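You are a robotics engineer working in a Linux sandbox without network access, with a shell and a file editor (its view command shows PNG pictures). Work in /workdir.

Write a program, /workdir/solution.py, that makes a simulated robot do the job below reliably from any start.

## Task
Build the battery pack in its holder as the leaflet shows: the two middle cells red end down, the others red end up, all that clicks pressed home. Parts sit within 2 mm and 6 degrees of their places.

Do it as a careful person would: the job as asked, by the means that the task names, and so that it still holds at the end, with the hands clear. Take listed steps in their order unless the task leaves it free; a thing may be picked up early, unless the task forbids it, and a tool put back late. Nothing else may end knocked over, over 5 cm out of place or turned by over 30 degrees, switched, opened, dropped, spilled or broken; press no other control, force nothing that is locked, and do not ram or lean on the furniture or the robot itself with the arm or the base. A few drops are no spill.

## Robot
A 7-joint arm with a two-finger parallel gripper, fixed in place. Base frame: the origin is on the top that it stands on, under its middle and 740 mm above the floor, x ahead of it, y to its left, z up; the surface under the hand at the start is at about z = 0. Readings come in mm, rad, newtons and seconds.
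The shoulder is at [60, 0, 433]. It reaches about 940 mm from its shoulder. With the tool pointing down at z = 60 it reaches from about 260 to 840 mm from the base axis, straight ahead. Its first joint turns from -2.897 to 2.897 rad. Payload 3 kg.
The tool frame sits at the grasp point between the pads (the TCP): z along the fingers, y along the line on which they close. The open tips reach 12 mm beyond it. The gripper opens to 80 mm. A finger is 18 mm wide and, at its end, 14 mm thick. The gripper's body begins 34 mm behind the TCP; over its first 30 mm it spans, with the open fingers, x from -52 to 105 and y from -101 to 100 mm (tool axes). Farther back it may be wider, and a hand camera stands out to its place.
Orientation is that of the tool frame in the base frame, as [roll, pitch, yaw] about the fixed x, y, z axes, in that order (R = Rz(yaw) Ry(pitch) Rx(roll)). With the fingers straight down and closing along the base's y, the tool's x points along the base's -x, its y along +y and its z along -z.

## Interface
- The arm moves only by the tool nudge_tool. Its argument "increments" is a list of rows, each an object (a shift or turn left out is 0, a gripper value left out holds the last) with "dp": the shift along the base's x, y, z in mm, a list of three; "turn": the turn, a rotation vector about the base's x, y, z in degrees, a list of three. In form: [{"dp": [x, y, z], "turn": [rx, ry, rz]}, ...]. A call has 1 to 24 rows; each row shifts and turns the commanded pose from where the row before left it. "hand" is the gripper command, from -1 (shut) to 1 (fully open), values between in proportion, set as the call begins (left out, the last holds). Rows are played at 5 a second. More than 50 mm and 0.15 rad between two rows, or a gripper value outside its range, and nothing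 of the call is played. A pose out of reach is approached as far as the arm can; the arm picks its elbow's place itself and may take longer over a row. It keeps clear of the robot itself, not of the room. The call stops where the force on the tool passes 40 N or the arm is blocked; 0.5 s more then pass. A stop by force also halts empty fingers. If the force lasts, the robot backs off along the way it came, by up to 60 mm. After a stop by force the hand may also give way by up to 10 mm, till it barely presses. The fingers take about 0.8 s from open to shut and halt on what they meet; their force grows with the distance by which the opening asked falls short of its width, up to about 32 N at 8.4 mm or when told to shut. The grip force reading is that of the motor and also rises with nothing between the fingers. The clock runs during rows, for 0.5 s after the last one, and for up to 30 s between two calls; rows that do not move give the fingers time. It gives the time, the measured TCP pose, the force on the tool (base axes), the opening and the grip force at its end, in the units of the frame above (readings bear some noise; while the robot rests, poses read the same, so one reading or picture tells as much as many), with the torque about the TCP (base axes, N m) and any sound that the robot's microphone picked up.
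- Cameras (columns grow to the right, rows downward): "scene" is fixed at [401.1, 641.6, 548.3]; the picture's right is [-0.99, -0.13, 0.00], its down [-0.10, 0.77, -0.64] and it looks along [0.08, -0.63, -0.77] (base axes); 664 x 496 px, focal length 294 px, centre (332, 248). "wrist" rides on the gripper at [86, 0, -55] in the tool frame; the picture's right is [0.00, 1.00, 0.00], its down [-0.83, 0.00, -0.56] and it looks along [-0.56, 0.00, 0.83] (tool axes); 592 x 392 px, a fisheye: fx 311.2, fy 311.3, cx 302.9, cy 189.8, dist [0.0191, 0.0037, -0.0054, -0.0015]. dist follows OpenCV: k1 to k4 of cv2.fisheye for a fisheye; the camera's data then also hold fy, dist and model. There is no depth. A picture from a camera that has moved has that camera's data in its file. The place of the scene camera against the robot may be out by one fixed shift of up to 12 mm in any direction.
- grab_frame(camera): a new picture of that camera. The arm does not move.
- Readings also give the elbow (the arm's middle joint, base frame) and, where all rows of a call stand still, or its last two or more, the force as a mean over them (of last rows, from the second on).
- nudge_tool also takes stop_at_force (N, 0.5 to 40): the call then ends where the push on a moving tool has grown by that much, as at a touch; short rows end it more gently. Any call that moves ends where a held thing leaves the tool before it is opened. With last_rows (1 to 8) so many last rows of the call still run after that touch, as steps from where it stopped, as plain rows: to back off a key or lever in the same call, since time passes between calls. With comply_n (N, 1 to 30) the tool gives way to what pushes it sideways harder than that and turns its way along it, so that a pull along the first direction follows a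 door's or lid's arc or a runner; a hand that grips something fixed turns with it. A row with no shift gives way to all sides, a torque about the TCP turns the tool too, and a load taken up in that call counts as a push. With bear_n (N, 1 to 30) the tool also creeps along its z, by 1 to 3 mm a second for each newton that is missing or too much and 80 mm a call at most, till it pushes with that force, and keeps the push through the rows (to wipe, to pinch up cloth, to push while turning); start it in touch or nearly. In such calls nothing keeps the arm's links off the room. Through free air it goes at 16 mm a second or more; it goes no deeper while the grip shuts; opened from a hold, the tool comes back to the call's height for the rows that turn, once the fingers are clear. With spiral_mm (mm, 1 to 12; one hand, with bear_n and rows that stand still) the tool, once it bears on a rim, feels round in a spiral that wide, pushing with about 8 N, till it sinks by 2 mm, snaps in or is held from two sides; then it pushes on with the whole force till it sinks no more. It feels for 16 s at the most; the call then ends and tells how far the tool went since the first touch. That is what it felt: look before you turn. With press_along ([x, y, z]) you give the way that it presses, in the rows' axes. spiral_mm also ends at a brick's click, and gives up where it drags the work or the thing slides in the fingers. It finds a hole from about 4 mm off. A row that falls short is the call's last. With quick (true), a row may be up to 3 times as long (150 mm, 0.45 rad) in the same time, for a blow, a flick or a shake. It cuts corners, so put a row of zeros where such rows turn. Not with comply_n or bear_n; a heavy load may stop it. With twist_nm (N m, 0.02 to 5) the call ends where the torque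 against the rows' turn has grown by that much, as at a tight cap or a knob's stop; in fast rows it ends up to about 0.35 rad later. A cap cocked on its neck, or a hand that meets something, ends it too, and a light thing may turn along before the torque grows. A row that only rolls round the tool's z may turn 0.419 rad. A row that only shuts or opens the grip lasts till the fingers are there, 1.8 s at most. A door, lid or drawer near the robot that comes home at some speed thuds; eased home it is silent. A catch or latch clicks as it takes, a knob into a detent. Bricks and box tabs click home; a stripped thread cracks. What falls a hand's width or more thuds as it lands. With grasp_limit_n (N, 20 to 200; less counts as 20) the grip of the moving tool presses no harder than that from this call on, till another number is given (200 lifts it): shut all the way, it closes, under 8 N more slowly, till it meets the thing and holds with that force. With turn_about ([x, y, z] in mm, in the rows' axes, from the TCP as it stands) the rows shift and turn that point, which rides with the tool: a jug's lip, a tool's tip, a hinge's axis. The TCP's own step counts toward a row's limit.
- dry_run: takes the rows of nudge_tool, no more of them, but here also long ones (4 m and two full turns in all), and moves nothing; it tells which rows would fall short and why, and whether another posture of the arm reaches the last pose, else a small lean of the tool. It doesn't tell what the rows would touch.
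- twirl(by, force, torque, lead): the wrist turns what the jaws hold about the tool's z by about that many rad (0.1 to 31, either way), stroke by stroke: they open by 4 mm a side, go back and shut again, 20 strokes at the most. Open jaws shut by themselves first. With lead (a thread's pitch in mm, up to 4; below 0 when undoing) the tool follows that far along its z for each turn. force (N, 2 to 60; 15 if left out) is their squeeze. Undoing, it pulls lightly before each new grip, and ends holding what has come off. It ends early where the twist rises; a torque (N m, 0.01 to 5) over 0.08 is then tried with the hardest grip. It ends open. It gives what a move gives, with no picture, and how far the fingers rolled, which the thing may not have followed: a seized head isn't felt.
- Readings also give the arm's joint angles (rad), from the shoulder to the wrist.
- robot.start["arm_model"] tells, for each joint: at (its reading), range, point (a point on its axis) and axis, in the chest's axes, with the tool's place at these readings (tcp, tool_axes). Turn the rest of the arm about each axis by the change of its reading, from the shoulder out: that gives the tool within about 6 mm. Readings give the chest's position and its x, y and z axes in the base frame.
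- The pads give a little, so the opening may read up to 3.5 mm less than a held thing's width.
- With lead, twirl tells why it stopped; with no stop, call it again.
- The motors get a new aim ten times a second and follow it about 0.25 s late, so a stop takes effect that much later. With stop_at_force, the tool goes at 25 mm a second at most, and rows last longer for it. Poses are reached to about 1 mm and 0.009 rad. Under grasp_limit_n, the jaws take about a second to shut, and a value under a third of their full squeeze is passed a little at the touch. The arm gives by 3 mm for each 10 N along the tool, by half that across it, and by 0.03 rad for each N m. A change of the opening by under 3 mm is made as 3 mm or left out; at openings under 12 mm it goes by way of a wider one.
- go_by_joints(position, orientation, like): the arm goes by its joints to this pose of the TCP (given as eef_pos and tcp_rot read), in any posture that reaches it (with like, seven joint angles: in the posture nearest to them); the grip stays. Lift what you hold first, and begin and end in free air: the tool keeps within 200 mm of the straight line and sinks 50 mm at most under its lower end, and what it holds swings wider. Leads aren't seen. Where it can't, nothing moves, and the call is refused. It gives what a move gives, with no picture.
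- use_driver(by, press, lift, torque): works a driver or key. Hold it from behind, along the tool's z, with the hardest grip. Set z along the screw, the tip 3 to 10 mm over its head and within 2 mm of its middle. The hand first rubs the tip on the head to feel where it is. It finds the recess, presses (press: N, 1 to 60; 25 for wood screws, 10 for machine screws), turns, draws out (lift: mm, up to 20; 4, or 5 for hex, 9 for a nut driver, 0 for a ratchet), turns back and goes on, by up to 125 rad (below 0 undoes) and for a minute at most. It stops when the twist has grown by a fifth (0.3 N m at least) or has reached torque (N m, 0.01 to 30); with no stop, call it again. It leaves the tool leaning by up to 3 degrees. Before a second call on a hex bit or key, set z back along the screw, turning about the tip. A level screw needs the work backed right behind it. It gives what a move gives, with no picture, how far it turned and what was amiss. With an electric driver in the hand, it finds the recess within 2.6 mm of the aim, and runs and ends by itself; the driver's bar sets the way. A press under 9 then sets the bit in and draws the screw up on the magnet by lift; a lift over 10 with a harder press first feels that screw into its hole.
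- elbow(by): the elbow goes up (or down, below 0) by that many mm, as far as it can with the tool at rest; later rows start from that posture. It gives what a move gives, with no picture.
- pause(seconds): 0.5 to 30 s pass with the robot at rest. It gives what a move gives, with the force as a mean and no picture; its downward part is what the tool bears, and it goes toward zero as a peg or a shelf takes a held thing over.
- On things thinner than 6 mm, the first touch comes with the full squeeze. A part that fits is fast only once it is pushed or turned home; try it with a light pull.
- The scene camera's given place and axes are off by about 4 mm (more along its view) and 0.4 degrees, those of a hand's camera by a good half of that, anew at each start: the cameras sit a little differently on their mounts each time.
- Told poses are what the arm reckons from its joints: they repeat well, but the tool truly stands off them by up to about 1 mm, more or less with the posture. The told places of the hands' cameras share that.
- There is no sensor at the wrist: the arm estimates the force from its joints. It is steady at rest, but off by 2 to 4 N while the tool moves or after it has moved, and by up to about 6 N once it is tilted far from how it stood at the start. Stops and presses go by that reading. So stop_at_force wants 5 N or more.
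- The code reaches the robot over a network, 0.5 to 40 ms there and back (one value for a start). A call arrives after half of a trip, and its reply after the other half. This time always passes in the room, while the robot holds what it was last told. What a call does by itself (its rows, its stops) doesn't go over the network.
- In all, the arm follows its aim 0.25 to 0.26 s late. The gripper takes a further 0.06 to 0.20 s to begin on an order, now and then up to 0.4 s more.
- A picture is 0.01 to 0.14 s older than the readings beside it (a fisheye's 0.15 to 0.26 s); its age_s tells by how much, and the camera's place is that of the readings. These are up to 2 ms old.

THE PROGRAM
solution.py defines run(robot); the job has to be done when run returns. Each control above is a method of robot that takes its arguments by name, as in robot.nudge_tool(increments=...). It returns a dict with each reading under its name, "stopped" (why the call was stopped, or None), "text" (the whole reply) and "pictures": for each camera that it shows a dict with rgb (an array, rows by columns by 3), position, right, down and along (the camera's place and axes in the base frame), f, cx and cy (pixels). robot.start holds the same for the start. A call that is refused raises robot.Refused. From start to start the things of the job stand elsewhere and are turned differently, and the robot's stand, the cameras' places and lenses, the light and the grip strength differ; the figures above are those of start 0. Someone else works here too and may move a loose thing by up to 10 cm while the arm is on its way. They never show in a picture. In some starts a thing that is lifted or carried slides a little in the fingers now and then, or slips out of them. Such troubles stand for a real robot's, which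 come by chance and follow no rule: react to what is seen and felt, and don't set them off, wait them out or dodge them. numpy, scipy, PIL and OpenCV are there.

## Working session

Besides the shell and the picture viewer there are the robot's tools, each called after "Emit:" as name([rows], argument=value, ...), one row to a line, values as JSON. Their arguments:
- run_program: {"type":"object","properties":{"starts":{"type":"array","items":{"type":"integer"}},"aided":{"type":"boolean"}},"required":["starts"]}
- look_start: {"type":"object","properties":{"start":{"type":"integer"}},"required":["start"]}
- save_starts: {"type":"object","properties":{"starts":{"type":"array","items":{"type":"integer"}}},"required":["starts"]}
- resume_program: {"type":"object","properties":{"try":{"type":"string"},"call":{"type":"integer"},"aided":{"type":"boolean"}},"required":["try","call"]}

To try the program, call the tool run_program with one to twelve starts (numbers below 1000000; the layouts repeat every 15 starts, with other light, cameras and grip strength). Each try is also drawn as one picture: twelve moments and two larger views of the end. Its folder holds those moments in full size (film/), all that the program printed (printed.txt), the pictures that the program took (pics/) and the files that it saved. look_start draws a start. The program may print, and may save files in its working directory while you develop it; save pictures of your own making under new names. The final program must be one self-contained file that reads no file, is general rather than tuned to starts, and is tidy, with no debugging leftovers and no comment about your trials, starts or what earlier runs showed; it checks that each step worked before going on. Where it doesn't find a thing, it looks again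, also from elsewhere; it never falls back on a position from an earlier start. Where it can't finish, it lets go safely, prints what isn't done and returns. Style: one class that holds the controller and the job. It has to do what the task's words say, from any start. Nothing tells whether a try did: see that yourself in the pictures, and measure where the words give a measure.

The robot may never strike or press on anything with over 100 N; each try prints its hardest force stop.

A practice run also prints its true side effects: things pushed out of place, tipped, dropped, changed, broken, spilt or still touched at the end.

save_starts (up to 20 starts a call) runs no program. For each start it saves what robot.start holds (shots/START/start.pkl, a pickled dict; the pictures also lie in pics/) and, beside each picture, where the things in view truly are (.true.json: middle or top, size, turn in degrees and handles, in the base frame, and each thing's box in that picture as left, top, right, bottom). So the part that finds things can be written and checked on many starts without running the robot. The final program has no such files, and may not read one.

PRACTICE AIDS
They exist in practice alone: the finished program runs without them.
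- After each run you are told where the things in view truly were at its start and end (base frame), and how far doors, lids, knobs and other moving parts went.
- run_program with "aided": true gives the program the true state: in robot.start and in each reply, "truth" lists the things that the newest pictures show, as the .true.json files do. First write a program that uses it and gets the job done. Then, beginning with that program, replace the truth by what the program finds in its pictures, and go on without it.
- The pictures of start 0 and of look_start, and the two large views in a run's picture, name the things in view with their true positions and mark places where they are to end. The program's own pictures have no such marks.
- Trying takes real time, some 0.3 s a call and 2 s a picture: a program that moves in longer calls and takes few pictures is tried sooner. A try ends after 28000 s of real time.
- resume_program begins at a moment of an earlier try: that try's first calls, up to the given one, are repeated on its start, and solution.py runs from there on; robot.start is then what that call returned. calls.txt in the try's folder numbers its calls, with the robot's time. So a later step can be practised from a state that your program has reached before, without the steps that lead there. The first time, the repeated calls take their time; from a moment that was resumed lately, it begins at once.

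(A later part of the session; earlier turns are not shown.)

```bash
cd /workdir && sed -n 330,707p src/60_builder.py
```

```text
        seats = np.array([self.holder.T @ task.seat @ pose(turn(Z, yaw)) for yaw in task.yaws])
        tilts = np.degrees(np.arccos(np.clip(-G[:, :3, 2] @ task.seat[2, :3], -1, 1)))
        keep = (tilts < task.tilt + 1) & (G[:, :3, :3] @ SIGHT @ task.seat[2, :3] < -.6)
        if task.tilt < 45:
            keep &= norm(G[:, :2, 3], axis=1) < (26 if thing.name == "board" else 4)
        G, widths, merit, chosen = G[keep], widths[keep], (merit - tilts / 40)[keep], {}
        points = self.obstacles(seats[0, :3, 3], thing, *ignore)

        def judge(rows):
            unique, back = np.unique(rows, return_inverse=True)
            poses = (seats @ G[unique, None]).reshape(-1, 4, 4)
            poses[:, 2, 3] += task.early
            q, good = self.reach(poses)
            good[good] = self.reach(shifted(poses[good], Z * (task.entry + 25)))[1]
            room = np.zeros(len(poses))
            room[good] = self.hand_room(poses[good], widths[unique].repeat(len(seats))[good], np.full(good.sum(), 3.5), points)
            worth = np.where(room > .9, .25 * np.log(np.clip(room, .01, 3)) - abs(q[:, 6] - .5) / 20, -np.inf)
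            worth = worth.reshape(len(unique), -1)
            chosen.update(zip(unique, worth.argmax(1)))
            return worth.max(1)[back]

        for row, gap, _ in self.usable(thing, G, widths, merit, ignore, judge)[:1]:
            return SimpleNamespace(G=G[row], width=widths[row], gap=gap, place=seats[chosen[row]], square=True)

    def handlings(self, thing, upward, turning, ignore=(), ways=pinches):
        """Usable grasps, each with the way that the thing then lies when it is put down at the origin.

        They leave it lying as it does or, with turning, turn it a quarter towards upward (+1 or -1)."""
        G, widths, swings, merit = (np.repeat(a, 2, 0) for a in ways(thing.name, thing.T, self.bench))
        tilts = -swings % 90 - np.resize([0, 90], len(G))
        tools = np.array([pose(tool_turn(0, tilt)) for tilt in np.arange(-90, 90, 7.5)])[np.int32(tilts / 7.5 + 12)]
        lying = tools @ inv(G)
        tools[:, :3, 3] = -(lying @ np.r_[thing.shape.middle, 1])[:, :3] * [1, 1, 0]
        tools[:, 2, 3] = self.bench - bottom(thing.shape, lying)
        stable = (abs(lying[:, 2, :3] @ np.array([R[2] for R in RESTS[thing.name]]).T) > .99).any(1)
        drop = np.maximum(self.bench + 1.1 - bottom(hand_shape(0, 0, 4), tools), 0)
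        good = (stable | is_round(thing.shape)) & (abs(tilts) < 55) & (drop < (.1 if is_round(thing.shape) else 6))
        gain = np.round(lying[:, 2, 2] - np.round(thing.T[2, 2])) * upward * (thing.name != "fuse")
        rows = np.flatnonzero(good & (gain > 0 if turning else (gain == 0) & (lying[:, 2, :3] @ thing.T[2, :3] > .6)))
        merit, plans = merit - abs(tilts) / 150 - drop / 10, {}
        for row, gap, _ in self.usable(thing, G[rows], widths[rows], merit[rows], ignore):
            k = rows[row]
            plans.setdefault((tilts[k], widths[k]), SimpleNamespace(
                G=G[k], width=widths[k], gap=gap, place=tools[k] @ inv(G[k]), drop=drop[k], square=ways is pinches))
        return list(plans.values())

    def plan_shift(self, thing, task=None, keep_off=(), ignore=(), ways=pinches):
        """A grasp and a free place to put the thing down, if possible one from which it is nearer to its step."""
        for turning in True, False:
            fallback = None
            for plan in self.handlings(thing, task.seat[2, 2] if task else 0, turning, ignore, ways)[:6]:
                for place in self.free_places(thing, plan, keep_off):
                    found = SimpleNamespace(**{**vars(plan), "place": shifted(place, Z * plan.drop)})
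                    fallback = fallback or found
                    if not task or all(self.helps(thing, task, nudged(place, [0, 0, -.3, 0, 0, error], place[:3, 3]))
                                       for error in (-.12, .12)):
                        return found
            if fallback:
                return fallback

    def helps(self, thing, task, T):
        """Whether a thing that lay in this pose could go in, or be turned further for its step."""
        here, thing.T = thing.T, T
        plan = self.plan_insertion(thing, task) or self.handlings(thing, task.seat[2, 2], True)
        thing.T = here
        return bool(plan)

    def free_places(self, thing, plan, keep_off):
        """A few poses in which a plan can leave a thing on the bench, turned in different ways."""
        spots = apply(self.holder.T, grid(np.arange(-400, 401, 16), np.arange(-160, 201, 16), [0])) * [1, 1, 0]
        spots = spots[abs(norm(spots, axis=1) - 550) < 190]
        points = self.obstacles(self.holder.T[:3, 3], thing, reach=2000)
        size = norm(apply(plan.place, thing.shape.skin)[:, :2], axis=1).max()
        free = cKDTree(points[points[:, 2] < 120, :2]).query(spots[:, :2])[0] - size
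        cost = -np.minimum(free, 80) + norm(spots - thing.T[:3, 3], axis=1) / 25 + abs(norm(spots, axis=1) - 540) / 12
        cost += self.rng.uniform(0, 8, len(spots))
        for other in keep_off:
            cost += np.maximum(170 - norm(spots - other.T[:3, 3], axis=1), 0)
        cost[free < 12], places = np.inf, []
        while len(places) < 8 and np.isfinite(cost.min()):
            spot = spots[cost.argmin()]
            cost[norm(spots - spot, axis=1) < 30] = np.inf
            yaws = np.degrees(np.arctan2(spot[1], spot[0] - 60)) + np.array([90, -90, 50, -50, 130, -130, 0, 180])
            yaws += self.rng.uniform(-10, 10)
            poses = np.array([pose(turn(Z, yaw), spot) @ plan.place for yaw in yaws])
            tools, near, ones = poses @ plan.G, points[norm(points - spot, axis=1) < 330], np.ones(len(yaws))
            q, good = self.reach(shifted(tools, Z * 30))
            good &= self.reach(tools)[1] & (self.hand_room(shifted(tools, Z * 9), plan.width * ones, 6 * ones, near + Z * 9) > 4)
            order = np.argsort(np.arange(len(yaws)) // 2 + abs(q[:, 6] - self.q[6]) / 10)
            places += list(poses[order][good[order]])
        return places[:8]

    def in_the_way(self, thing, plan):
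        """The loose things that leave the hand no room for a plan."""
        poses, both = np.array([thing.T, plan.place]) @ plan.G, np.ones(2)
        return [other for other in self.movable(thing)
                if self.hand_room(poses, plan.width * both, plan.gap * both, apply(other.T, other.shape.skin)).min() < 1]

    # ------------------------------------------------------------ handling

    def pick(self, thing, plan):
        """Takes a thing up with a planned grasp, after a last look at it."""
        soft = thing.name in SOFT
        self.grip(max(plan.width + 2 * plan.gap, 14))
        self.travel(thing.T @ plan.G @ pose(p=-Z * BACK))
        view, others = self.look(), self.scenery(thing)
        T = fit(thing.shape, thing.T, [view], others, thing.T, [1.5, 1.5, .2, .1, .1, 2], (5, 3, 2))
        if quality(thing.shape, T, [backdrop(view, others)], others) < .7 * LEAST.get(thing.name, .4):
            raise RuntimeError(f"the {thing.name} is no longer where it was")
        thing.T, grasp = T, T @ plan.G
        free = (self.slide(grasp @ pose(p=-Z * 30), 80) and self.slide(grasp @ pose(p=-Z * 5), 25, stop_at_force=7)
                and self.slide(grasp, 8, stop_at_force=6))
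        if not free and norm(grasp[:3, 3] - self.tcp[:3, 3]) > 2.5:
            self.back_off()
            raise RuntimeError(f"the fingers met something on the way to the {thing.name}")
        self.grip((plan.width - 3) * soft)
        if not max(plan.width - 4 - soft if plan.square else .3 * plan.width, 1) < self.opening < plan.width + 2:
            self.grip(plan.width + 2 * plan.gap)
            self.back_off()
            raise RuntimeError(f"the fingers missed the {thing.name}")
        thing.in_hand, thing.width, thing.origin, self.held = inv(self.tcp) @ T, self.opening, T, thing
        thing.in_hand[1, 3] = inv(plan.G)[1, 3]
        self.slide(shifted(self.aim, Z * 25), 50)

    def back_off(self, by=40):
        self.slide(shifted(self.aim @ pose(p=-Z * 5), Z * by), 80)

    def let_go(self, gap=5):
        thing, self.held = self.held, None
        self.grip(max(self.opening + 2 * gap + 1 + 3 * (thing.name in SOFT), 14))

    def check_hold(self, view):
        """Measures how the held thing sits between the fingers: as it was, or slid down and swung between the pads."""
        thing, others, pads = self.held, self.scenery(self.held), self.tcp[:3, 1]
        axes, pivot = np.c_[unit(np.cross(pads, Z)), pads, Z], apply(inv(thing.in_hand), 5 * Z)
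        still = fit(thing.shape, thing.T, [view], others, thing.T, [.5, 1, .1, .3, .3, .5], (4, 2), view.T[:3, :3])
        slid = fit(thing.shape, thing.T, [view], others, thing.T, [.6, .4, 3.5, .5, 4, 1], (28, 12, 5, 2), axes, pivot)
        support = [edge_support(thing.shape, T, [view], others) for T in (still, slid)]
        self.note("hold", thing, still, slid, support, view)
        thing.T = slid if support[1] > support[0] + .08 else still
        thing.in_hand = inv(self.tcp) @ thing.T

    def put_down(self, place):
        """Sets the held thing down."""
        thing = self.held
        self.travel(shifted(place, Z * 30) @ inv(thing.in_hand))
        self.check_hold(self.look())
        goal = place @ inv(thing.in_hand)
        if self.slide(shifted(goal, Z * 5), 25, stop_at_force=7):
            self.slide(shifted(goal, -Z * 2), 5, stop_at_force=5)
        self.let_go()
        self.back_off()

    def line_up(self, task, seat):
        """Measures the held part and what it goes onto in one picture; gives the tool's pose at the seat."""
        view = self.look()
        self.check_hold(view)
        if abs(self.opening - self.held.width) > 2.5:
            raise RuntimeError(f"the {self.held.name} has turned in the fingers")
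        bases = [thing for thing in self.known() if thing.name in task.bases]
        moves = [fit(base.shape, base.T, [view], self.scenery(base), base.T, [1, 1, .2, .1, .1, .5], (8, 4, 2))
                 @ inv(base.T) @ seat for base in bases]
        seen = pose(Rotation.from_matrix([T[:3, :3] for T in moves]).mean().as_matrix(), np.mean(moves, 0)[:3, 3])
        self.note("base", bases, seat, seen, view)
        return seen @ inv(self.held.in_hand)

    def push(self, goal, force):
        """Pushes straight down in small steps, till the part clicks or the force is reached."""
        start, idle = self.tcp[:3, 3], self.force
        for _ in range(30):
            drift = self.tcp[:3, 3] - start - (self.force - idle) / STIFFNESS
            if (self.clicked or self.force[2] > force or self.tcp[2, 3] < goal[2, 3] - 3
                    or not self.slide(shifted(self.aim, -.7 * drift * [1, 1, 0] - 1.2 * Z), 10)):
                return

    def sink(self, task, goal):
        """Lowers the held part into its seat, feeling for the way where it meets a rim; tells whether it went in."""
        depth = goal[2, 3] + task.early + min(task.entry / 2, 3) + task.snaps
        self.slide(shifted(goal, Z * (task.early or -3)), 6, stop_at_force=8)
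        self.note("sunk", goal)
        for feel in False, True:
            if feel:
                self.call("nudge_tool", increments=[{"dp": [0, 0, 0]}] * 3, bear_n=10, spiral_mm=3, press_along=[0, 0, -1])
                self.aim = self.tcp
                self.note("spiral", goal)
            if task.name in TIGHT:
                self.push(goal, 27)
                self.note("pushed", goal)
                self.slide(self.tcp, 25)
            if self.tcp[2, 3] < depth or self.clicked:
                return True
        return False

    def insert(self, task, seat):
        """Brings the held part over its seat, lines it up by sight, sets it in and lets go."""
        thing = self.held
        for _ in range(3):
            self.travel(shifted(seat, Z * (task.entry + 25)) @ inv(thing.in_hand))
            lags = [self.tcp - self.aim]
            for above, speed in (6, 25), (3, 15):
                goal = self.line_up(task, seat)
                self.slide(shifted(goal, Z * (task.entry + above)), speed, stop_at_force=7)
                lags.append(self.tcp - self.aim)
            if self.sink(task, shifted(goal, -np.mean(lags, 0)[:3, 3] * [.8, .8, 0])):
                self.let_go(3)
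                self.back_off()
                thing.T = seat
                return
            self.slide(shifted(goal, Z * (task.entry + 22)), 40)
        raise RuntimeError(f"the {thing.name} would not go in")

    def press(self, thing, task, seat):
        """Pushes a part down with the fingertips; gives how far above its seat it ends."""
        seat, hand = shifted(seat, (thing.T - seat)[:3, 3] * [1, 1, 0]), hand_shape(task.spread, task.spread)
        own, rest = apply(seat, thing.shape.skin), self.obstacles(seat[:3, 3], thing)
        spots = apply(seat, grid(np.arange(-36, 37, 2), [0], [0]))
        poses = np.array([pose(self.holder.T[:3, :3] @ tool_turn(yaw), spot) for spot in spots for yaw in (0, 180, 90, -90)])
        for P in poses:
            under = abs(apply(inv(P), own)[:, :2]) - [0, task.spread / 2]
            P[2, 3] = own[((under >= 0) & (under < [7, 11])).all(1), 2].max(initial=0) + 12.3
        q, good = self.reach(poses)
        good &= (clearance(hand, shifted(poses, Z * .8), rest) > 0) & (poses[:, 2, 3] > 13)
        if not good.any():
            raise RuntimeError(f"the fingertips can't get at the {thing.name}")
        cost = norm((poses - seat)[:, :2, 3], axis=1) + abs(q[:, 6] - self.q[6]) / 3 + 1e3 * ~good
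        goal = poses[np.argmin(cost + 2 * (abs(poses[:, :3, 1] @ seat[:3, 1]) < .5))]
        proud = max((thing.T - seat)[2, 3], 0)
        self.grip(task.spread)
        self.travel(shifted(goal, Z * (proud + 25)))
        if self.slide(shifted(goal, Z * (proud + 5)), 25, stop_at_force=7):
            self.slide(shifted(goal, -Z * 3), 6, stop_at_force=6)
        self.push(goal, 31 if task.snaps else 20)
        left = self.tcp[2, 3] - goal[2, 3]
        self.note("pressed", goal)
        self.slide(shifted(goal, Z * (proud + 30)), 60)
        self.grip(50)
        return left

    # ------------------------------------------------------------ the job

    def shift(self, thing, task=None, keep_off=()):
        """Puts a thing down at a free place, or else moves one that is in its way."""
        for ways in pinches, corner_pinches:
            plan = self.plan_shift(thing, task if ways is pinches else None, keep_off, (), ways)
            if plan:
                self.pick(thing, plan)
                return self.put_down(plan.place)
            if len(keep_off) < 3 and self.make_way(
                    thing, self.plan_shift(thing, None, keep_off, self.movable(thing), ways), keep_off):
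                return
        raise RuntimeError(f"no way was found to take the {thing.name}")

    def movable(self, thing):
        """The loose things that this one doesn't lie on."""
        return [other for other in self.loose(thing) if not lies_on(thing, other)]

    def make_way(self, thing, plan, keep_off=()):
        """Moves a thing that is in the way of a plan; tells whether there was one."""
        blockers = self.in_the_way(thing, plan) if plan else []
        if blockers:
            blocker = max(blockers, key=lambda other: apply(other.T, other.shape.skin)[:, 2].max())
            self.locate(blocker)
            self.shift(blocker, None, [thing, *(keep_off or [self.holder])])
        return bool(blockers)

    def uncover(self):
        """Takes flat parts off whatever they lie on."""
        if any(thing.T is None for thing in self.things):
            self.survey(close=True)
        for thing in [thing for thing in self.things if thing.name in LEANING]:
            for _ in range(3):
                if thing.T is None or bottom(thing.shape, thing.T) > 4 or any(
                        lies_on(thing, other) for other in self.known(thing)):
                    self.locate(thing)
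                    self.shift(thing, None, [self.holder])

    def nearest_seat(self, thing, task):
        """The one of a step's seats that a part is turned most like, and how far it is beside, above and turned from it."""
        seats = [self.holder.T @ task.seat @ pose(turn(Z, yaw)) for yaw in task.yaws]
        seat = min(seats, key=lambda seat: angle(seat, thing.T))
        off = apply(thing.T, thing.shape.middle) - apply(seat, thing.shape.middle)
        lean = np.degrees(np.arccos(min(seat[:3, 2] @ thing.T[:3, 2], 1)))
        return seat, norm(off[:2]), off[2], lean if is_round(thing.shape) else angle(seat, thing.T)

    def inspect(self, thing):
        """Measures a part that should be in its seat, from two sides."""
        shape, others = thing.shape, self.scenery(thing)
        views = self.look_twice(apply(thing.T, shape.middle) + Z * .4 * (shape.high - shape.low)[2])
        T = fit(shape, thing.T, views, others, thing.T, [1, 1, 2, 1.5, 1.5, 1.5], (10, 5, 2))
        score = quality(shape, T, [backdrop(view, others) for view in views], others)
        self.note("inspect", thing, T, score)
        if score > .8 * LEAST.get(thing.name, .4):
            thing.T = T
        else:
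            self.locate(thing)

    def settle(self, thing, task):
        """Whether a part is home, after pressing it if it has to click or stands proud."""
        seat, beside, above, turned = self.nearest_seat(thing, task)
        if not self.clicked:
            if beside > 4 or turned > 7 or above > max(task.early + 2, .7 * task.entry + task.snaps):
                return False
            if task.snaps or above > 1.2:
                if self.press(thing, task, seat) > (.6 if task.snaps else 1.2) and not self.clicked:
                    self.inspect(thing)
                    return False
        thing.T, thing.loose = seat, False
        return True

    def choose(self, task):
        """The part for a step: a lost one first, else the one that is nearest to going in."""
        def cost(thing):
            if thing.T is None:
                return -1e4
            beside = self.nearest_seat(thing, task)[1]
            return abs(norm(thing.T[:3, 3]) - 540) - 500 * thing.T[2, 2] * task.seat[2, 2] - 2000 * (beside < 80)
        return min([thing for thing in self.named(task.name) if thing.loose], key=cost)

    def do(self, task):
        """Carries out a step of the leaflet."""
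        for _ in range(8):
            thing = self.choose(task)
            self.locate(thing)
            if self.settle(thing, task):
                return
            plan = self.plan_insertion(thing, task)
            if plan:
                self.pick(thing, plan)
                self.insert(task, plan.place)
                self.inspect(thing)
                if self.settle(thing, task):
                    return
            elif not self.make_way(thing, self.plan_insertion(thing, task, self.movable(thing))):
                self.shift(thing, task)
        raise RuntimeError(f"the {task.name} is not in its place")

    def recover(self):
        """Puts back what is held and lifts the hand clear."""
        try:
            if self.held:
                self.put_down(self.held.origin)
        except RuntimeError:
            if self.held:
                self.let_go()
        self.slide(shifted(self.aim, Z * max(150 - self.aim[2, 3], 0)), 80)

    def persist(self, action, *arguments):
        """Tries something till it works; where it keeps failing, the bench is looked over anew."""
        for self.failures in range(8):
            try:
                if self.failures in (3, 6) and self.holder.T is not None:
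                    self.survey()
                return action(*arguments)
            except RuntimeError as trouble:
                failure = trouble
                self.recover()
        raise failure

    def build(self, first=0, last=99):
        """The whole job."""
        left = STEPS[first:last]
        try:
            if not first:
                for action in self.find_holder, self.survey, self.uncover:
                    self.persist(action)
            while left:
                self.clicked = False
                self.persist(self.do, left[0])
                left.pop(0)
            print("The pack is built.")
        except (RuntimeError, self.robot.Refused) as trouble:
            self.recover()
            print(f"Stopped, as {trouble}. Not done: {', '.join(task.name for task in left)}.")
        self.slide(shifted(self.aim, Z * max(250 - self.aim[2, 3], 0)))


def run(robot):
    PackBuilder(robot).build()
```

```bash
cd /workdir && cat src/30_vision.py
```

```text
# ---------------------------------------------------------------- vision

def hue_table():
    """For every tint, how well it passes for each colour; the last column is for 'unknown'."""
    tints = (grid(range(80), range(64), range(16)) + .5) * [.04, .04, .2] + [-1.7, -1.6, 2.4]
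    table = np.zeros((len(tints), len(HUES) + 1), "f")
    for k, strokes in enumerate(HUES.values()):
        for a, b, c, d, width, dark, bright in strokes:
            offset, line = tints[:, :2] - [a, b], np.array([c - a, d - b])
            off = norm(offset - np.clip(offset @ line / (line @ line), 0, 1)[:, None] * line, axis=1) / width
            beyond = np.maximum(np.maximum(dark - tints[:, 2], tints[:, 2] - bright) + .1, 0) / .2
            table[:, k] = np.maximum(table[:, k], 1 / (1 + off ** 4 + beyond ** 4))
    return table


LIKENESS = hue_table()


def make_view(picture, mount, gains, hand):
    """A wrist picture, with the corrections of the camera's mount and colours, and the hand as it stood."""
    told = hand[1] @ pose(np.c_[Y, np.cross(SIGHT, Y), SIGHT], CAMERA)
    rgb = (picture["rgb"] * gains).astype("f")
    red, green, blue = cv2.split(np.log(cv2.GaussianBlur(rgb, (0, 0), .7) + 12))
    a, b, v = (np.clip(x, 0, n - 1).astype(np.int32) for x, n in (
        ((red - green + 1.7) / .04, 80), ((blue - green + 1.6) / .04, 64), (((red + green + blue) / 3 - 2.4) / .2, 16)))
    clear = np.pad(np.ones(np.subtract(green.shape, 6), bool), 3)
    return SimpleNamespace(told=told, T=told @ mount, rgb=rgb, tint=(a * 64 + b) * 16 + v, clear=clear, hand=hand,
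                           f=np.array([picture["f"], picture["fy"]], "f"), dist=[float(k) for k in picture["dist"]],
                           c=np.array([picture["cx"], picture["cy"]], "f"), layers={})


def project(view, points):
    """Pixels of points in the fisheye picture."""
    d = (points - view.T[:3, 3].astype(points.dtype)) @ view.T[:3, :3].astype(points.dtype)
    r = np.hypot(d[..., 0], d[..., 1]) + 1e-6
    t = np.minimum(np.arctan2(r, d[..., 2]), 1.3)
    s, (a, b, c, e) = t * t, view.dist
    return d[..., :2] * (t * (1 + s * (a + s * (b + s * (c + s * e)))) / r)[..., None] * view.f + view.c


def rays_of(view, pixels):
    """Unit rays, in the base frame, through pixels."""
    m = (pixels - view.c) / view.f
    r, (a, b, c, e) = norm(m, axis=-1, keepdims=True) + 1e-9, view.dist
    t = r
    for _ in range(3):
        t = r / (1 + t ** 2 * (a + t ** 2 * (b + t ** 2 * (c + t ** 2 * e))))
    return np.concatenate([m / r * np.sin(t), np.cos(t)], -1) @ view.T[:3, :3].T


def lookup(image, pixels):
    """The image's values at the nearest pixels; its border stands for all outside."""
    return image[np.clip(pixels[..., 1] + .5, 0, image.shape[0] - 1).astype(np.int32),
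                 np.clip(pixels[..., 0] + .5, 0, image.shape[1] - 1).astype(np.int32)]


def model_edges(shape, T, view, others):
    """The edges of a shape that show in a view, with the colours expected on their two sides."""
    eye = apply(inv(T), view.T[:3, 3])
    points = [shape.rims]
    for i, (x, y, w, h, r, z0, z1) in enumerate(shape.size):
        heights = np.arange(z0 + shape.step / 2, z1, shape.step)
        if z1 - z0 > 2:
            corners = np.array([x, y]) + grid([-1, 1], [-1, 1]) * [w / 2 - r, h / 2 - r]
            back = eye[:2] - corners
            towards, spread = np.arctan2(back[:, 1], back[:, 0]), np.arccos(np.minimum(r / norm(back, axis=1), 1))
            for sign in (-1, 1):
                n = np.c_[np.cos(towards + sign * spread), np.sin(towards + sign * spread)]
                k = (n * (corners - [x, y])).sum(1).argmax()
                points.append([[*(corners[k] + r * n[k]), z, 0, 0, 1, i] for z in heights])
    local = np.vstack([p for p in points if len(p)])
    where, along = apply(T, local[:, :3]), local[:, 3:6] @ T[:3, :3].T
    pixel = project(view, where)
    tangent = project(view, where + .5 * along) - pixel
    reach = norm(where - view.T[:3, 3], axis=1)
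    keep = lookup(view.clear, pixel) & (norm(tangent, axis=1) > 40 / reach)
    local, where, pixel, tangent, reach = (a[keep] for a in (local, where, pixel, unit(tangent), reach))
    normal = tangent[:, ::-1] * [1, -1]
    offset = normal * np.clip(.35 * view.f[0] / reach, .3, 1)[:, None]
    rays = rays_of(view, np.vstack([pixel - offset, pixel + offset]))
    depth, slab, facet = (a.reshape(2, -1) for a in cast(shape, T, view.T[:3, 3], rays))
    colour = np.where(np.isfinite(depth), shape.colour[slab], -1)
    slack = np.where(local[:, 5] > 0, 3 / (norm(np.cross(rays[:len(local)], T[:3, 2]), axis=1) + .05), 2.2)
    keep = (abs(depth - reach).min(0) < slack) & (depth.min(0) > reach - slack)
    for other, at in others + [view.hand]:
        behind, slab, _ = (a.reshape(2, -1) for a in cast(other, at, view.T[:3, 3], rays))
        keep &= behind.min(0) > reach - 3
        colour = np.where(behind < depth, other.colour[slab], colour)
    far = np.minimum(depth, 1e4)
    crease = (abs(far[0] - far[1]) > 4) | ((FACETS[facet[0]] * FACETS[facet[1]]).sum(1) < .5)
    plain = colour[0] == colour[1]
    keep &= ~plain | crease
    return SimpleNamespace(local=local[keep], where=where[keep], pixel=pixel[keep], normal=normal[keep],
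                           colour=colour[:, keep], plain=plain[keep])


def find_edges(shape, T, view, others, span):
    """Model edges with the picture's edge strength up to span pixels to either side of each."""
    e = model_edges(shape, T, view, others)
    if len(e.pixel) < 8:
        return None
    offsets = np.arange(-span - 2, span + 2.1, .5)
    line = e.pixel[:, None] + offsets[:, None] * e.normal[:, None]
    aside = (e.normal[:, ::-1] * [1, -1])[:, None]
    profile = sum(cv2.remap(view.rgb, (line + k * aside).astype("f"), None, cv2.INTER_CUBIC,
                            borderMode=cv2.BORDER_REPLICATE) for k in (-1, 0, 1)) / 3
    slope = profile[:, 5:-3] + profile[:, 6:-2] - profile[:, 3:-5] - profile[:, 2:-6]
    slope /= 2 * np.sqrt(profile[:, 4:-4].max(2, keepdims=True).clip(0) / 128 + .1)
    e.offsets, e.slope = offsets[4:-4], norm(slope - .4 * slope.mean(2, keepdims=True), axis=2)
    e.strength = e.slope / (e.slope + 14)
    tint = lookup(view.tint, line)
    first, second = (LIKENESS[tint, c[:, None]] for c in e.colour)
    change = (first[:, :-8] - first[:, 8:] + second[:, 8:] - second[:, :-8]) / (e.colour >= 0).sum(0)[:, None]
    e.strength *= np.where(e.plain[:, None], 1, np.clip(.55 + change, .15, 1))
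    peak = np.zeros(e.slope.shape, bool)
    peak[:, 1:-1] = (e.slope[:, 1:-1] >= e.slope[:, :-2]) & (e.slope[:, 1:-1] > e.slope[:, 2:])
    e.strength *= peak & lookup(view.clear, line[:, 4:-4])
    before, after = np.roll(e.slope, 1, 1), np.roll(e.slope, -1, 1)
    e.place = e.offsets + .25 * np.clip((after - before) / (2 * e.slope - before - after + 1e-6), -1, 1)
    e.gain = np.stack([((project(view, e.where + .1 * a) - e.pixel) * e.normal).sum(1) * 10 for a in (X, Y, Z)], 1)
    return e


def match_edges(e, expected, spread):
    """For each model edge, the offset of the likeliest picture edge and the weight to give it."""
    liking = e.strength * np.exp(-.5 * ((e.place - expected[:, None]) / spread) ** 2)
    rows, best = np.arange(len(liking)), liking.argmax(1)
    return e.place[rows, best], liking[rows, best] * e.strength[rows, best] * np.where(e.plain, .2, 1)


def search_edges(terms, weight, wanted, span):
    """The step that lays most model edges on picture edges, by a shrinking random search within the prior."""
    rng, spread, best = np.random.default_rng(0), np.linalg.cholesky(inv(weight)), np.array([wanted, 0 * wanted])
    for shrink in np.geomspace(1.3, .1, 6):
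        steps = np.vstack([best, best[np.arange(600) % len(best)] + rng.normal(size=(600, len(wanted))) @ spread.T * shrink])
        score = -.5 * ((steps - wanted) @ weight * (steps - wanted)).sum(1)
        for e, J in terms:
            soft = grey_dilation(e.strength, structure=-np.linspace(-.8, .8, 2 * int(2 + span * shrink / 3) + 1)[None] ** 2)
            columns = np.clip((steps @ J.T + span) * 2 + .5, 0, 4 * span).astype(int)
            score += soft[np.arange(len(J)), columns] @ np.where(e.plain, .4, 1) * min(1, 200 / len(J))
        best = steps[np.argsort(-score)[:int(4 + 20 * shrink)]]
    return best[0]


def solve_edges(terms, weight, wanted, span):
    """Least squares over (edges, Jacobian) terms and a prior, while the matches are narrowed down."""
    x = search_edges(terms, weight, wanted, span) if span > 6 else np.zeros(len(weight))
    for spread in np.geomspace(np.clip(span / 2, 1, 3), np.clip(span / 6, .7, 1.5), 5):
        H, b = weight, weight @ wanted
        for e, J in terms:
            offset, w = match_edges(e, J @ x, spread)
            w = w * 2 / spread ** 2 * min(1, 150 / len(w))
            H, b = H + J.T @ (J * w[:, None]), b + J.T @ (w * offset)
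        x = np.linalg.solve(H, b)
    return x


def fit(shape, T, views, others, prior, sigma, spans=(6, 4, 3), axes=np.eye(3), pivot=None):
    """The pose near T whose edges best match the views, given a prior pose and its spreads along and about axes."""
    scaled = np.kron(np.eye(2), axes) / np.r_[sigma[:3], np.radians(sigma[3:])]
    pivot = shape.middle if pivot is None else pivot
    for span in spans:
        about = apply(T, pivot)
        edges = [find_edges(shape, T, view, others, span) for view in views]
        terms = [(e, np.hstack([e.gain, np.cross(e.where - about, e.gain)])) for e in edges if e]
        wanted = np.r_[apply(prior, pivot) - about, rotvec(prior[:3, :3] @ T[:3, :3].T)]
        T = nudged(T, solve_edges(terms, scaled @ scaled.T, wanted, span), about)
    return T


def edge_support(shape, T, views, others):
    """The share of a shape's expected edges that the views show."""
    found, expected = 0, 3
    for e in filter(None, (find_edges(shape, T, view, others, 2) for view in views)):
        weight = np.where(e.plain, .2, 1)
        found += weight @ np.minimum(e.strength * np.exp(-.5 * e.place ** 2) / .5, 1).max(1)
        expected += weight.sum()
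    return found / expected


def backdrop(view, others):
    """The depth and colour that the known things give each block of 3 x 3 pixels."""
    pixels = grid(np.arange(1, view.rgb.shape[0] + 1, 3), np.arange(1, view.rgb.shape[1] + 1, 3))[:, ::-1]
    depth, colour = np.full(len(pixels), 1e4), np.full(len(pixels), -1)
    for shape, T in others + [view.hand]:
        key = id(shape), T.tobytes(), view.T.tobytes()
        if key not in view.layers:
            if view.layers.get("for") is not view.T:
                view.layers = {"for": view.T, "rays": rays_of(view, pixels)}
            reach, slab, _ = cast(shape, T, view.T[:3, 3], view.layers["rays"])
            hit = np.flatnonzero(np.isfinite(reach))
            view.layers[key] = hit, reach[hit], shape.colour[slab[hit]]
        hit, reach, paint = view.layers[key]
        nearer = reach < depth[hit]
        depth[hit[nearer]], colour[hit[nearer]] = reach[nearer], paint[nearer]
    rows = len(range(1, view.rgb.shape[0] + 1, 3))
    depth, colour = (a.reshape(rows, -1).repeat(3, 0).repeat(3, 1)[:view.rgb.shape[0], :view.rgb.shape[1]]
                     for a in (depth.astype("f"), colour))
    return SimpleNamespace(view=view, depth=np.where(view.clear, cv2.erode(depth, np.ones((3, 3))), 0), colour=colour,
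                           explained=cv2.dilate(LIKENESS[view.tint, colour], np.ones((3, 3))))


def template(shape, direction):
    """Sample points of a shape seen from a direction: a group for each colour and one just outside it."""
    if direction not in shape.templates:
        way, halo, n = unit(np.array(direction, float)), 3 + .08 * shape.radius, 64
        across = unit(np.cross(way, [.6, .8, .01]))
        eye, ticks = shape.middle + 400 * way, np.linspace(-1, 1, n) * (shape.radius + halo)
        rays = unit(shape.middle + grid(ticks, ticks) @ [across, np.cross(way, across)] - eye)
        depth, slab, _ = cast(shape, np.eye(4), eye, rays)
        gap, nearest = distance_transform_edt(np.isinf(depth).reshape(n, n), ticks[1] - ticks[0], return_indices=True)
        gap, nearest = gap.ravel(), (nearest[0] * n + nearest[1]).ravel()
        points, colour = eye + rays * depth[nearest, None], shape.colour[slab[nearest]]
        groups = [np.flatnonzero((gap == 0) & (colour == c)) for c in np.unique(shape.colour)]
        weight = np.sqrt([len(g) * (len(g) > 3) for g in groups]) + 1e-6
        groups.append(np.flatnonzero((gap > .3 * halo) & (gap < halo)))
        picks = np.array([g[(np.arange(40) * .618 % 1 * len(g)).astype(int)] if len(g) else np.zeros(40, int)
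                          for g in groups])
        shape.templates[direction] = (np.nan_to_num(points[picks]).astype("f"), colour[picks],
                                      np.r_[.6 * weight / weight.sum(), .4])
    return shape.templates[direction]


def agreement(shape, R, middles, backdrops):
    """For many poses of a shape (turns R, middles), how well its colours match the views, from 0 to 1."""
    total, count = np.zeros(len(R)), np.full(len(R), 1e-3)
    for back in backdrops:
        view = back.view
        to_eye = view.T[:3, 3] - middles
        rows = np.flatnonzero((abs(project(view, middles) - view.c) < view.c + 15).all(1))
        if not len(rows):
            continue
        directions, which = np.unique(np.rint(3 * unit(np.einsum("hij,hi->hj", R[rows], to_eye[rows]))).astype(int),
                                      axis=0, return_inverse=True)
        points, colour, weight = (np.array(a)[which] for a in zip(*(template(shape, tuple(d)) for d in directions)))
        points = ((points - shape.middle.astype("f")) @ R[rows, None].transpose(0, 1, 3, 2).astype("f")
                  + middles[rows, None, None].astype("f"))
        pixel = project(view, points)
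        at = lookup(np.arange(view.tint.size, dtype=np.int32).reshape(view.tint.shape), pixel)
        seen = (back.depth.take(at) > norm(points - view.T[:3, 3].astype("f"), axis=-1) - 8).astype("f")
        like = LIKENESS[view.tint.take(at), colour]
        taken = back.colour.take(at) == colour
        like[:, -1] = 1 - like[:, -1]
        seen[:, -1] *= ~taken[:, -1]
        like[:, :-1] *= 1 - .4 * taken[:, :-1]
        share = ((like * seen).sum(2) + .5) / (seen.sum(2) + 1)
        shown = (np.average(seen.mean(2)[:, :-1], 1, weight[:, :-1])) ** 2
        closeness, weight = (300 / norm(to_eye[rows], axis=1)) ** 2, weight * (seen.mean(2) + .1) ** .5
        total[rows] += closeness * shown * np.exp((weight * np.log(share)).sum(1) / weight.sum(1))
        count[rows] += closeness * (shown + .03)
    return total / count


def anneal(shape, T, backdrops, spread, rng):
    """The best colour match that a shrinking random search finds around T, and its score."""
    R, middles = T[None, :3, :3], apply(T, shape.middle)[None]
    for shrink in np.geomspace(1, .15, 7):
        parent = np.arange(160) % len(R)
        step = rng.normal(size=(160, 6)) * spread * shrink * (np.arange(160) >= len(R))[:, None]
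        R, middles = Rotation.from_rotvec(np.radians(step[:, 3:])).as_matrix() @ R[parent], middles[parent] + step[:, :3]
        score = agreement(shape, R, middles, backdrops)
        best = np.argsort(-score)[:10]
        R, middles = R[best], middles[best]
    return pose(R[0], middles[0] - R[0] @ shape.middle), score.max()


def candidates(shape, rests, places, backdrops, count):
    """The likeliest distinct poses of a shape that lies, in one of its rests, at or just over one of the places."""
    marked = np.zeros(len(places))
    middles = places + Z * (4 - bottom(shape, pose(rests[0], -rests[0] @ shape.middle)))
    for back in backdrops:
        own = LIKENESS[:, np.unique(shape.colour)].max(1) * (1 - LIKENESS[:, 0])
        size = int(shape.radius * .5) + 3
        density = cv2.blur(own[back.view.tint] * (1 - back.explained) * back.view.clear, (size, size))
        marked += lookup(density * back.view.clear, project(back.view, middles)) > .17
    yaws = np.arange(0, 360, 24)
    turns = np.array([turn(Z, yaw) @ R for R in rests for yaw in (yaws[:1] if is_round(shape, R) else yaws)])
    heights = -(np.einsum("hj,pj->hp", turns[:, 2], shape.skin - shape.middle)).min(1)
    place, which, lift = grid(np.flatnonzero(marked >= min(2, len(backdrops))), range(len(turns)), (0, 12)).astype(int).T
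    R, middles = turns[which], places[place] + np.outer(heights[which] + lift, Z)
    score = np.concatenate([agreement(shape, R[i:i + 3000], middles[i:i + 3000], backdrops)
                            for i in range(0, len(R), 3000)] + [[]])
    found = []
    while len(found) < count and score.max(initial=0) > .3:
        k = score.argmax()
        found.append(pose(R[k], middles[k] - R[k] @ shape.middle))
        score[norm(middles - middles[k], axis=1) < max(.9 * np.sort(shape.high - shape.low)[1], 14)] = 0
    return found


def find_leaflet(holder, views):
    """The pose behind the holder in which the leaflet's lower edges best part it from the green of the bench."""
    poses = np.array([holder @ pose(turn(Z, yaw) @ turn(X, -29), (x, y, 2))
                      for x, y, yaw in grid(range(-200, 201, 8), range(170, 321, 6), range(-14, 15, 2))])
    score = 0
    for side in SIDES:
        points = np.vstack([grid([-210 - 8 * side, 210 + 8 * side], [0], range(10, 130, 12)),
                            grid(range(-190, 191, 20), [0], [-8 * side])])
        points = (points @ poses[:, :3, :3].transpose(0, 2, 1) + poses[:, None, :3, 3]).astype("f")
        score += side * sum(lookup(LIKENESS[view.tint, 0] * view.clear, project(view, points)).mean(1) for view in views)
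    return poses[score.argmax()]


def calibrate(shape, T, views):
    """The camera's true place on the hand, and the pose of a thing that stands on the bench, from many views of it."""
    T, mount = shifted(level(shape, T), -Z * T[2, 3]), np.eye(4)
    alone = [fit(shape, T, [view], [], T, [6, 6, 2, .2, .2, 1.5], (20, 8, 3)) for view in views]
    slack = np.array([(T - P)[:3, 3] for P in alone])
    for span in (4, 4, 3, 3):
        terms = []
        for j, view in enumerate(views):
            view.T = shifted(view.told @ mount, slack[j])
            e = find_edges(shape, T, view, [], span)
            if e:
                J = np.zeros((len(e.gain), 12 + slack.size))
                J[:, :6] = -np.hstack([e.gain @ view.T[:3, :3], np.cross(e.where - view.T[:3, 3], e.gain) @ view.T[:3, :3]])
                J[:, 6:12] = np.hstack([e.gain, np.cross(e.where - T[:3, 3], e.gain)])
                J[:, 12 + 3 * j:15 + 3 * j] = -e.gain
                terms.append((e, J))
        sigma = np.r_[[2.5] * 3, [.004] * 3, 10, 10, 1, .002, .002, 1, [.5] * slack.size]
        wanted = np.r_[-mount[:3, 3], -rotvec(mount[:3, :3]), 0, 0, -T[2, 3], np.cross(T[:3, 2], Z), -slack.ravel()]
        x = solve_edges(terms, np.diag(sigma ** -2), wanted, span)
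        mount = mount @ pose(Rotation.from_rotvec(x[3:6]).as_matrix(), x[:3])
        T, slack = nudged(T, x[6:12], T[:3, 3]), slack + x[12:].reshape(-1, 3)
    for view in views:
        view.T = view.told @ mount
    return mount, T


def white_balance(holder, views):
    """The gains for red, green and blue that give the white of the holder its usual tint."""
    spots = apply(holder, grid([-57, -50, 50, 57], range(-25, 26, 5), [10]))
    whites = np.vstack([lookup(view.rgb, project(view, spots)) for view in views]) + 1
    return np.clip([.963, 1, 1.033] / np.median(whites / whites[:, 1:2], 0), .85, 1.15)


def quality(shape, T, backdrops, others):
    """How well both the colours and the edges bear a pose out, from 0 to 1."""
    colours = agreement(shape, T[None, :3, :3], apply(T, shape.middle)[None], backdrops)[0]
    return colours * edge_support(shape, T, [back.view for back in backdrops], others)


def facing(mark, T, view):
    """How squarely a view faces a mark."""
    return unit(apply(inv(T), view.T[:3, 3]) - mark.rows.mean((0, 1))) @ mark.axis


def contrast(mark, T, views):
    """How strongly the views show a pattern at the place of a mark."""
    total = 0
    for view in views:
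        profile = np.log(lookup(view.rgb, project(view, apply(T, mark.rows))).mean((1, 2)) + 10)
        total += (profile[2:] - profile[:-2]).std() * (facing(mark, T, view) > .3)
    return total


def nearest_views(backdrops, point, count):
    """Those that show a point best."""
    def cost(back):
        reach = norm(point - back.view.T[:3, 3])
        pixel = project(back.view, point)
        return reach + .3 * norm(pixel - back.view.c) + 1e4 * (lookup(back.depth, pixel) < reach - 40)
    return [back for back in sorted(backdrops, key=cost)[:count] if cost(back) < 1e4]


def refine(shape, guesses, backdrops, others, rng, rests=None, leaning=False):
    """Fits a shape around rough poses, each also turned by quarters: (quality, pose), the best first."""
    def judged(T, near, tilt):
        T = fit(shape, T, [back.view for back in near], others, T, [5, 5, 5, tilt + .1, tilt + .1, 10], (5, 3))
        doubt = .003 * tilt + .06 * max(overlap(shape, T, others) - 4, 0)
        return quality(shape, T, near, others) - doubt, T, near, tilt

    rough, reach = [], 2 + shape.radius / 10
    for T in guesses:
        near, flat = nearest_views(backdrops, apply(T, shape.middle), 3), level(shape, T)
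        for start, tilt in [(flat, 0), (T, 12)][:1 + leaning]:
            for P in variants(shape, start, [flat] + (rests or [])):
                spread = [reach, reach, 4, tilt, tilt, 0 if is_round(shape, P) else 12]
                rough.append((*anneal(shape, P, near, spread, rng), near, tilt))
    rough.sort(key=lambda r: -r[1])
    results = [judged(T, near, tilt) for T, score, near, tilt in rough[:20 if rests else 12] if score > .75 * rough[0][1]]
    results += [judged(shifted(T, -Z * bottom(shape, T)), near, tilt)
                for _, T, near, tilt in results if not tilt and not -3 < bottom(shape, T) < 5]
    if results and shape.radius > 35:   # rows of bores also match one pitch further on
        _, T, near, tilt = max(results, key=lambda result: result[0])
        results += [judged(T @ pose(p=X * PITCH * side), near, tilt) for side in SIDES]
    return sorted((result[:2] for result in results), key=lambda result: -result[0])
```

```bash
cd /workdir && cat dev/tail.py dev/calls.py dev/pic.py dev/ed.py dev/off.py; ls runs | tail -8; ls runs/025_start33
```

```text
# ================= development only
import pickle, time, traceback, base64, zlib
np.set_printoptions(precision=2, suppress=True, linewidth=200)
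NM={'dust cap':'cap','pack foot':'foot','lower cell spacer':'lower spacer','lithium cell':'cell','upper cell spacer':'upper spacer','protection board':'board','red fuse':'fuse','charge indicator':'indicator','pack sleeve':'sleeve','pack lid':'lid'}
import builtins,sys
LOG=open('log.txt','w',1)
def print(*a,**k):
    builtins.print(*a,file=LOG)
    if str(a[0]).startswith(('Stopped','The pack','END','  !! do')): SHORT.append(' '.join(map(str,a))[:110].replace('  !! do ',''))
SHORT=[]; T0=time.time()
class Spy:
    def __init__(s, robot): s.r=robot; s.start=robot.start; s.Refused=robot.Refused; s.n=CFG.get('call',0); s.b=None; s.pics=[]; s.truth=[]; s.calls=[]; s.wait=0
    def __getattr__(s, name):
        def f(**k):
            t=time.time(); s.n+=1
            if s.n>CFG.get('call',0)+int(CFG.get('cap',1900)) or t-T0>int(CFG.get('secs',5400)): raise KeyboardInterrupt
            try: d=getattr(s.r,name)(**k)
            except s.Refused as e: print('     ',s.n,name,'REFUSED',e,np.array(k.get('position',0)),np.array(k.get('like',0)),'from',s.b.q); raise
            pass; s.wait+=time.time()-t
            if 'truth' in d: s.truth=d['truth']
            rec={a:b for a,b in d.items() if a not in('pictures','truth')}; s.calls.append((s.n,name,k,rec))
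            if name=='grab_frame':
                P=dict(d['pictures'][k['camera']]); P['rgb']=cv2.imencode('.png',P['rgb'])[1]
                s.pics.append(dict(n=s.n,pic=P,p=s.b.tcp[:3,3],R=s.b.tcp[:3,:3],w=s.b.opening,truth=d.get('truth'),state=state(s.b)))
                return d
            extra=d['text'].split('\n'); extra=[l for l in extra if l.split(':')[0] not in d and not l.startswith(('stopped','joints')) or l.startswith('heard')]
            if (d['stopped'] and 'changed by' not in d['stopped']) or (extra and name!='grab_frame') or s.b.verbose: print('     ',s.n,name,{a:b for a,b in k.items() if a not in('increments','position','like','orientation')},np.array(d['eef_pos']),'F',np.array(d['ft_force']),'w',d['gripper_width'],(d['stopped'] or '')[:40],' | '.join(extra))
            return d
        return f
def state(b):
    return dict(aim=b.aim,mount=b.mount,bench=b.bench,held=[i for i,t in enumerate(b.things) if t is b.held],
                things=[{k:v for k,v in vars(t).items() if k not in('shape','views')} for t in b.things],
                **{k:getattr(b,k) for k in KEEP if hasattr(b,k)})
KEEP=('gains',)
def restore(b,S):
    for t,d in zip(b.things,S['things']): vars(t).update(d)
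    b.mount,b.bench=S['mount'],S['bench']; b.aim=S.get('aim',b.aim); b.held=b.things[S['held'][0]] if S['held'] else None
    for k in KEEP:
        if k in S: setattr(b,k,S[k])
def show(b,t):
    if t.T is None: return t.name+' missing'
    c=apply(t.T,t.shape.middle); s='%s c=%s up=%s yaw %.1f'%(t.name,c.round(1),t.T[2,:3].round(2),np.degrees(np.arctan2(t.T[1,0],t.T[0,0])))
    tr=[u for u in b.robot.truth if NM.get(u['name'],u['name'])==t.name]
    if tr: u=min(tr,key=lambda u:norm(c-u['centre'])); s+=' truth d=%s yaw %s tilt %s'%((c-u['centre']).round(1),u['yaw'],u['tilt'])
    return s
def wrap(name,after=None,verbose=False):
    old=getattr(PackBuilder,name)
    def f(b,*a,**k):
        t0=time.time(); n0=b.robot.n; w0=b.robot.wait; b.states[n0,name]=pickle.dumps(state(b)); v=b.verbose; b.verbose=v or verbose
        if name=='do': print('=== do',STEPS.index(a[0]) if False else [s is a[0] for s in STEPS].index(True),a[0].name,'call',n0,'t %.0f'%b.reply['time_s'])
        try: r=old(b,*a,**k)
        except RuntimeError as e: print('  !!',name,e); raise
        finally: b.verbose=v
        if after and after(b,r,*a): print('  %s@%d'%(name,n0),after(b,r,*a),'[%.0fs]'%dt if (dt:=time.time()-t0-(b.robot.wait-w0))>4 else '')
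        return r
    setattr(PackBuilder,name,f)
def plan_text(b,r,t,*a):
    if not r: return None
    P=t.T@r.G; s='w %.0f gap %.0f tcp(part) %s tilt %.0f cam %+.0f'%(r.width,r.gap,r.G[:3,3].round(1),np.degrees(np.arccos(min(-P[2,2],1))),np.degrees(np.arcsin(P[2,0])))
    return s+' -> %s up %s'%(r.place[:3,3].round(),r.place[2,:3].round())
def hand_text(T): return '%s %s'%(T[:3,3].round(1),np.degrees(rotvec(T[:3,:3])).round(1))
wrap('find_holder',lambda b,r:'%s mount %s leaflet %s'%(show(b,b.holder),hand_text(b.mount),(inv(b.holder.T)@b.leaflet.T)[:3,3].round()))
wrap('survey',lambda b,r,*a:'missing %s'%[t.name for t in b.things if t.T is None])
wrap('search',lambda b,r,t:show(b,t))
wrap('locate',lambda b,r,t:show(b,t))
wrap('plan_insertion',plan_text); wrap('plan_shift',plan_text)
wrap('pick',lambda b,r,t,p:'w %.1f off %s'%(b.opening,hand_text(t.in_hand@p.G)))
def delta(b,t,T,R):
    c=apply(t.T,t.shape.middle); return '%s %s'%((R.T@(apply(T,t.shape.middle)-c)).round(1),np.degrees(R.T@rotvec(T[:3,:3]@t.T[:3,:3].T)).round(1))
def note(b,what,*a):
    H=inv(b.holder.T)
    if what=='hold':
        t,still,slid,sup,view=a; R=b.tcp[:3,:3]; c=apply(t.T,t.shape.middle)
        tr=[u for u in b.robot.truth if NM.get(u['name'],u['name'])==t.name]
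        tr=(R.T@(min(tr,key=lambda u:norm(c-u['centre']))['centre']-c)).round(1) if tr else ''
        print('    hold@%d still %.2f %s | slid %.2f %s | true'%(b.robot.n,sup[0],delta(b,t,still,R),sup[1],delta(b,t,slid,R)),tr,'SLID' if sup[1]>sup[0]+.08 else '')
    elif what=='base':
        bases,seat,seen,view=a; print('    base',(H[:3,:3]@(seen-seat)[:3,3]).round(1),'%.1f'%np.degrees(rotvec(seen[:3,:3]@seat[:3,:3].T))[2])
    elif what=='inspect':
        t,T,q=a; print('    inspect@%d q %.2f'%(b.robot.n,q),delta(b,t,T,b.holder.T[:3,:3]),show(b,t).partition('truth')[2])
    else: print('   ',what+'@%d'%b.robot.n,(H[:3,:3]@(b.tcp-a[0])[:3,3]).round(1),'F',np.array(b.reply['ft_force']))
PackBuilder.note=note
wrap('put_down',lambda b,r,*a:''); wrap('insert',lambda b,r,*a:'',CFG.get('verbose',False)); wrap('do')
def run(robot):
    spy=Spy(robot); b=PackBuilder(spy); spy.b=b; b.verbose=False; b.states={}; t0=time.time()
    try:
        if 'state' in CFG: restore(b,pickle.loads(base64.b64decode(CFG['state'])))
        exec(CFG.get('code','b.build()'),globals(),dict(b=b))
    except (Exception,KeyboardInterrupt): traceback.print_exc(-2,file=sys.stdout); traceback.print_exc(file=LOG)
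    b.states[spy.n,'end']=pickle.dumps(state(b))
    pickle.dump(dict(pics=spy.pics,states=b.states,calls=spy.calls,end=state(b),start={k:v for k,v in robot.start.items() if k!='pictures'}),open('log.pkl','wb'))
    print('END calls',spy.n,'real %.0f wait %.0f sim %.0f'%(time.time()-t0,spy.wait,b.reply['time_s']))
    builtins.print(' | '.join(SHORT[-8:]))
import pickle,sys,numpy as np
from scipy.spatial.transform import Rotation as Ro
np.set_printoptions(precision=2,suppress=True,linewidth=200,floatmode='fixed')
L=pickle.load(open(sys.argv[1]+'/log.pkl','rb')); a,b=int(sys.argv[2]),int(sys.argv[3])
cmd=None
for n,name,k,r in L['calls']:
    if name=='grab_frame': continue
    p=np.array(r['eef_pos']); R=Ro.from_euler('xyz',r['tcp_rot'])
    if name=='go_by_joints': cmd=np.array(k['position']); cR=Ro.from_euler('xyz',k['orientation']); d=0*cmd
    elif name=='nudge_tool' and cmd is not None:
        d=sum(np.array(x.get('dp',[0,0,0])) for x in k['increments']); cmd=cmd+d
        for x in k['increments']: cR=Ro.from_rotvec(np.radians(x.get('turn',[0,0,0])))*cR
    else: d=np.zeros(3)
    if a<=n<=b: print(n,name[:5],len(k.get('increments',[])),'d',d,'p',p,'p-cmd',p-cmd,np.degrees((R*cR.inv()).as_rotvec()),'F',np.array(r['ft_force']),'t',r['time_s'],'S' if r['stopped'] else '')
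"""pic.py RUN n[r] ... [box=x0,y0,x1,y1] [k=3] [cols=2]   (r = raw)"""
exec(open('/workdir/dev/lib.py').read())
L=load(sys.argv[1]); o=dict(a.split('=') for a in sys.argv[2:] if '=' in a); ims=[]
for a in sys.argv[2:]:
    if '=' in a: continue
    l=pic(L,int(a.rstrip('r'))); v=getview(l)
    im=crop(v,[] if a[-1]=='r' else things_of(l['state']),eval(o.get('box','190,130,420,350')),float(o.get('k',3)),float(o.get('g',.6)))
    cv2.putText(im,a,(3,14),0,.5,(255,255,255),1,cv2.LINE_AA); ims.append(im)
if ims: save(ims,cols=int(o.get('cols',min(2,len(ims)))))
else: print([l['n'] for l in L['pics']])
import glob,re
def sub(old,new,count=1):
    hits=[f for f in glob.glob('/workdir/src/*.py') if old in open(f).read()]
    assert len(hits)==1,(old,hits)
    s=open(hits[0]).read(); assert count==0 or s.count(old)==count,(old,s.count(old)); open(hits[0],'w').write(s.replace(old,new))
def redef(name,new):
    """replace a whole def (function or method)"""
    for f in glob.glob('/workdir/src/*.py'):
        s=open(f).read(); m=re.search(r'^( *)def %s\(.*\n(?:(?:\1 +.*)?\n)*'%name,s,re.M)
        if m and len(m.group(1))==len(new.lstrip('\n'))-len(new.lstrip('\n').lstrip(' ')) or (m and not new.strip()):
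            tail=len(m.group(0))-len(m.group(0).rstrip('\n'))
            open(f,'w').write(s[:m.start()]+(new.strip('\n')+'\n'*tail if new.strip() else '')+s[m.end():]); return
    raise SystemExit('no def '+name)
exec(open('/workdir/dev/lib.py').read())
SURV={0:'020',1:'020',2:'020',5:'020',6:'020',13:'020',3:'021',4:'021',7:'021',8:'021',9:'021',10:'022',11:'022',14:'022'}
ALL=['%s_start%d'%(r,s) for s,r in SURV.items()]+['023_start%d'%s for s in (27,17,19,29)]
def restore(b,S):
    for t,d in zip(b.things,S['things']): vars(t).update(d)
    b.gains=S.get('gains',np.ones(3)); b.mount,b.bench=S['mount'],S['bench']; b.aim=S.get('aim',b.aim); b.held=b.things[S['held'][0]] if S['held'] else None
def builder(L,key=None):
    b=PackBuilder(SimpleNamespace(start=L['start']))
    if key is None:
        ks=[k for k in L['states'] if k[1] in('locate','end')]; key=min(ks)
    restore(b,pickle.loads(L['states'][key]))
    for n,name,k,r in L['calls']:
        if n<=key[0] and name!='grab_frame': b.read(r)
    return b
def layout(s): return builder(load('%s_start%d/'%(SURV[s],s)+'../%s_start%d'%(SURV[s],s)))
def load(run):
    g=glob.glob(f'/workdir/runs/{run}/log.pkl') or glob.glob(f'/workdir/runs/{run}*/log.pkl'); return pickle.load(open(g[0],'rb'))
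def layout(s): return builder(load('%s_start%d'%(SURV[s],s) if s!=12 else '023_start27'))
def ptext(t,r):
    if not r: return 'NONE'
    P=t.T@r.G; return 'w%.0f g%.0f %s tilt %.0f cam %+.0f'%(r.width,r.gap,r.G[:3,3].round(0),np.degrees(np.arccos(np.clip(-P[2,2],-1,1))),np.degrees(np.arcsin(P[2,0])))
023_start29
024_start19
025_start30
025_start33
025_start36
025_start38
025_start39
025_start43
calls.txt
film
film.png
log.pkl
log.txt
pics
printed.txt
solution.py
```

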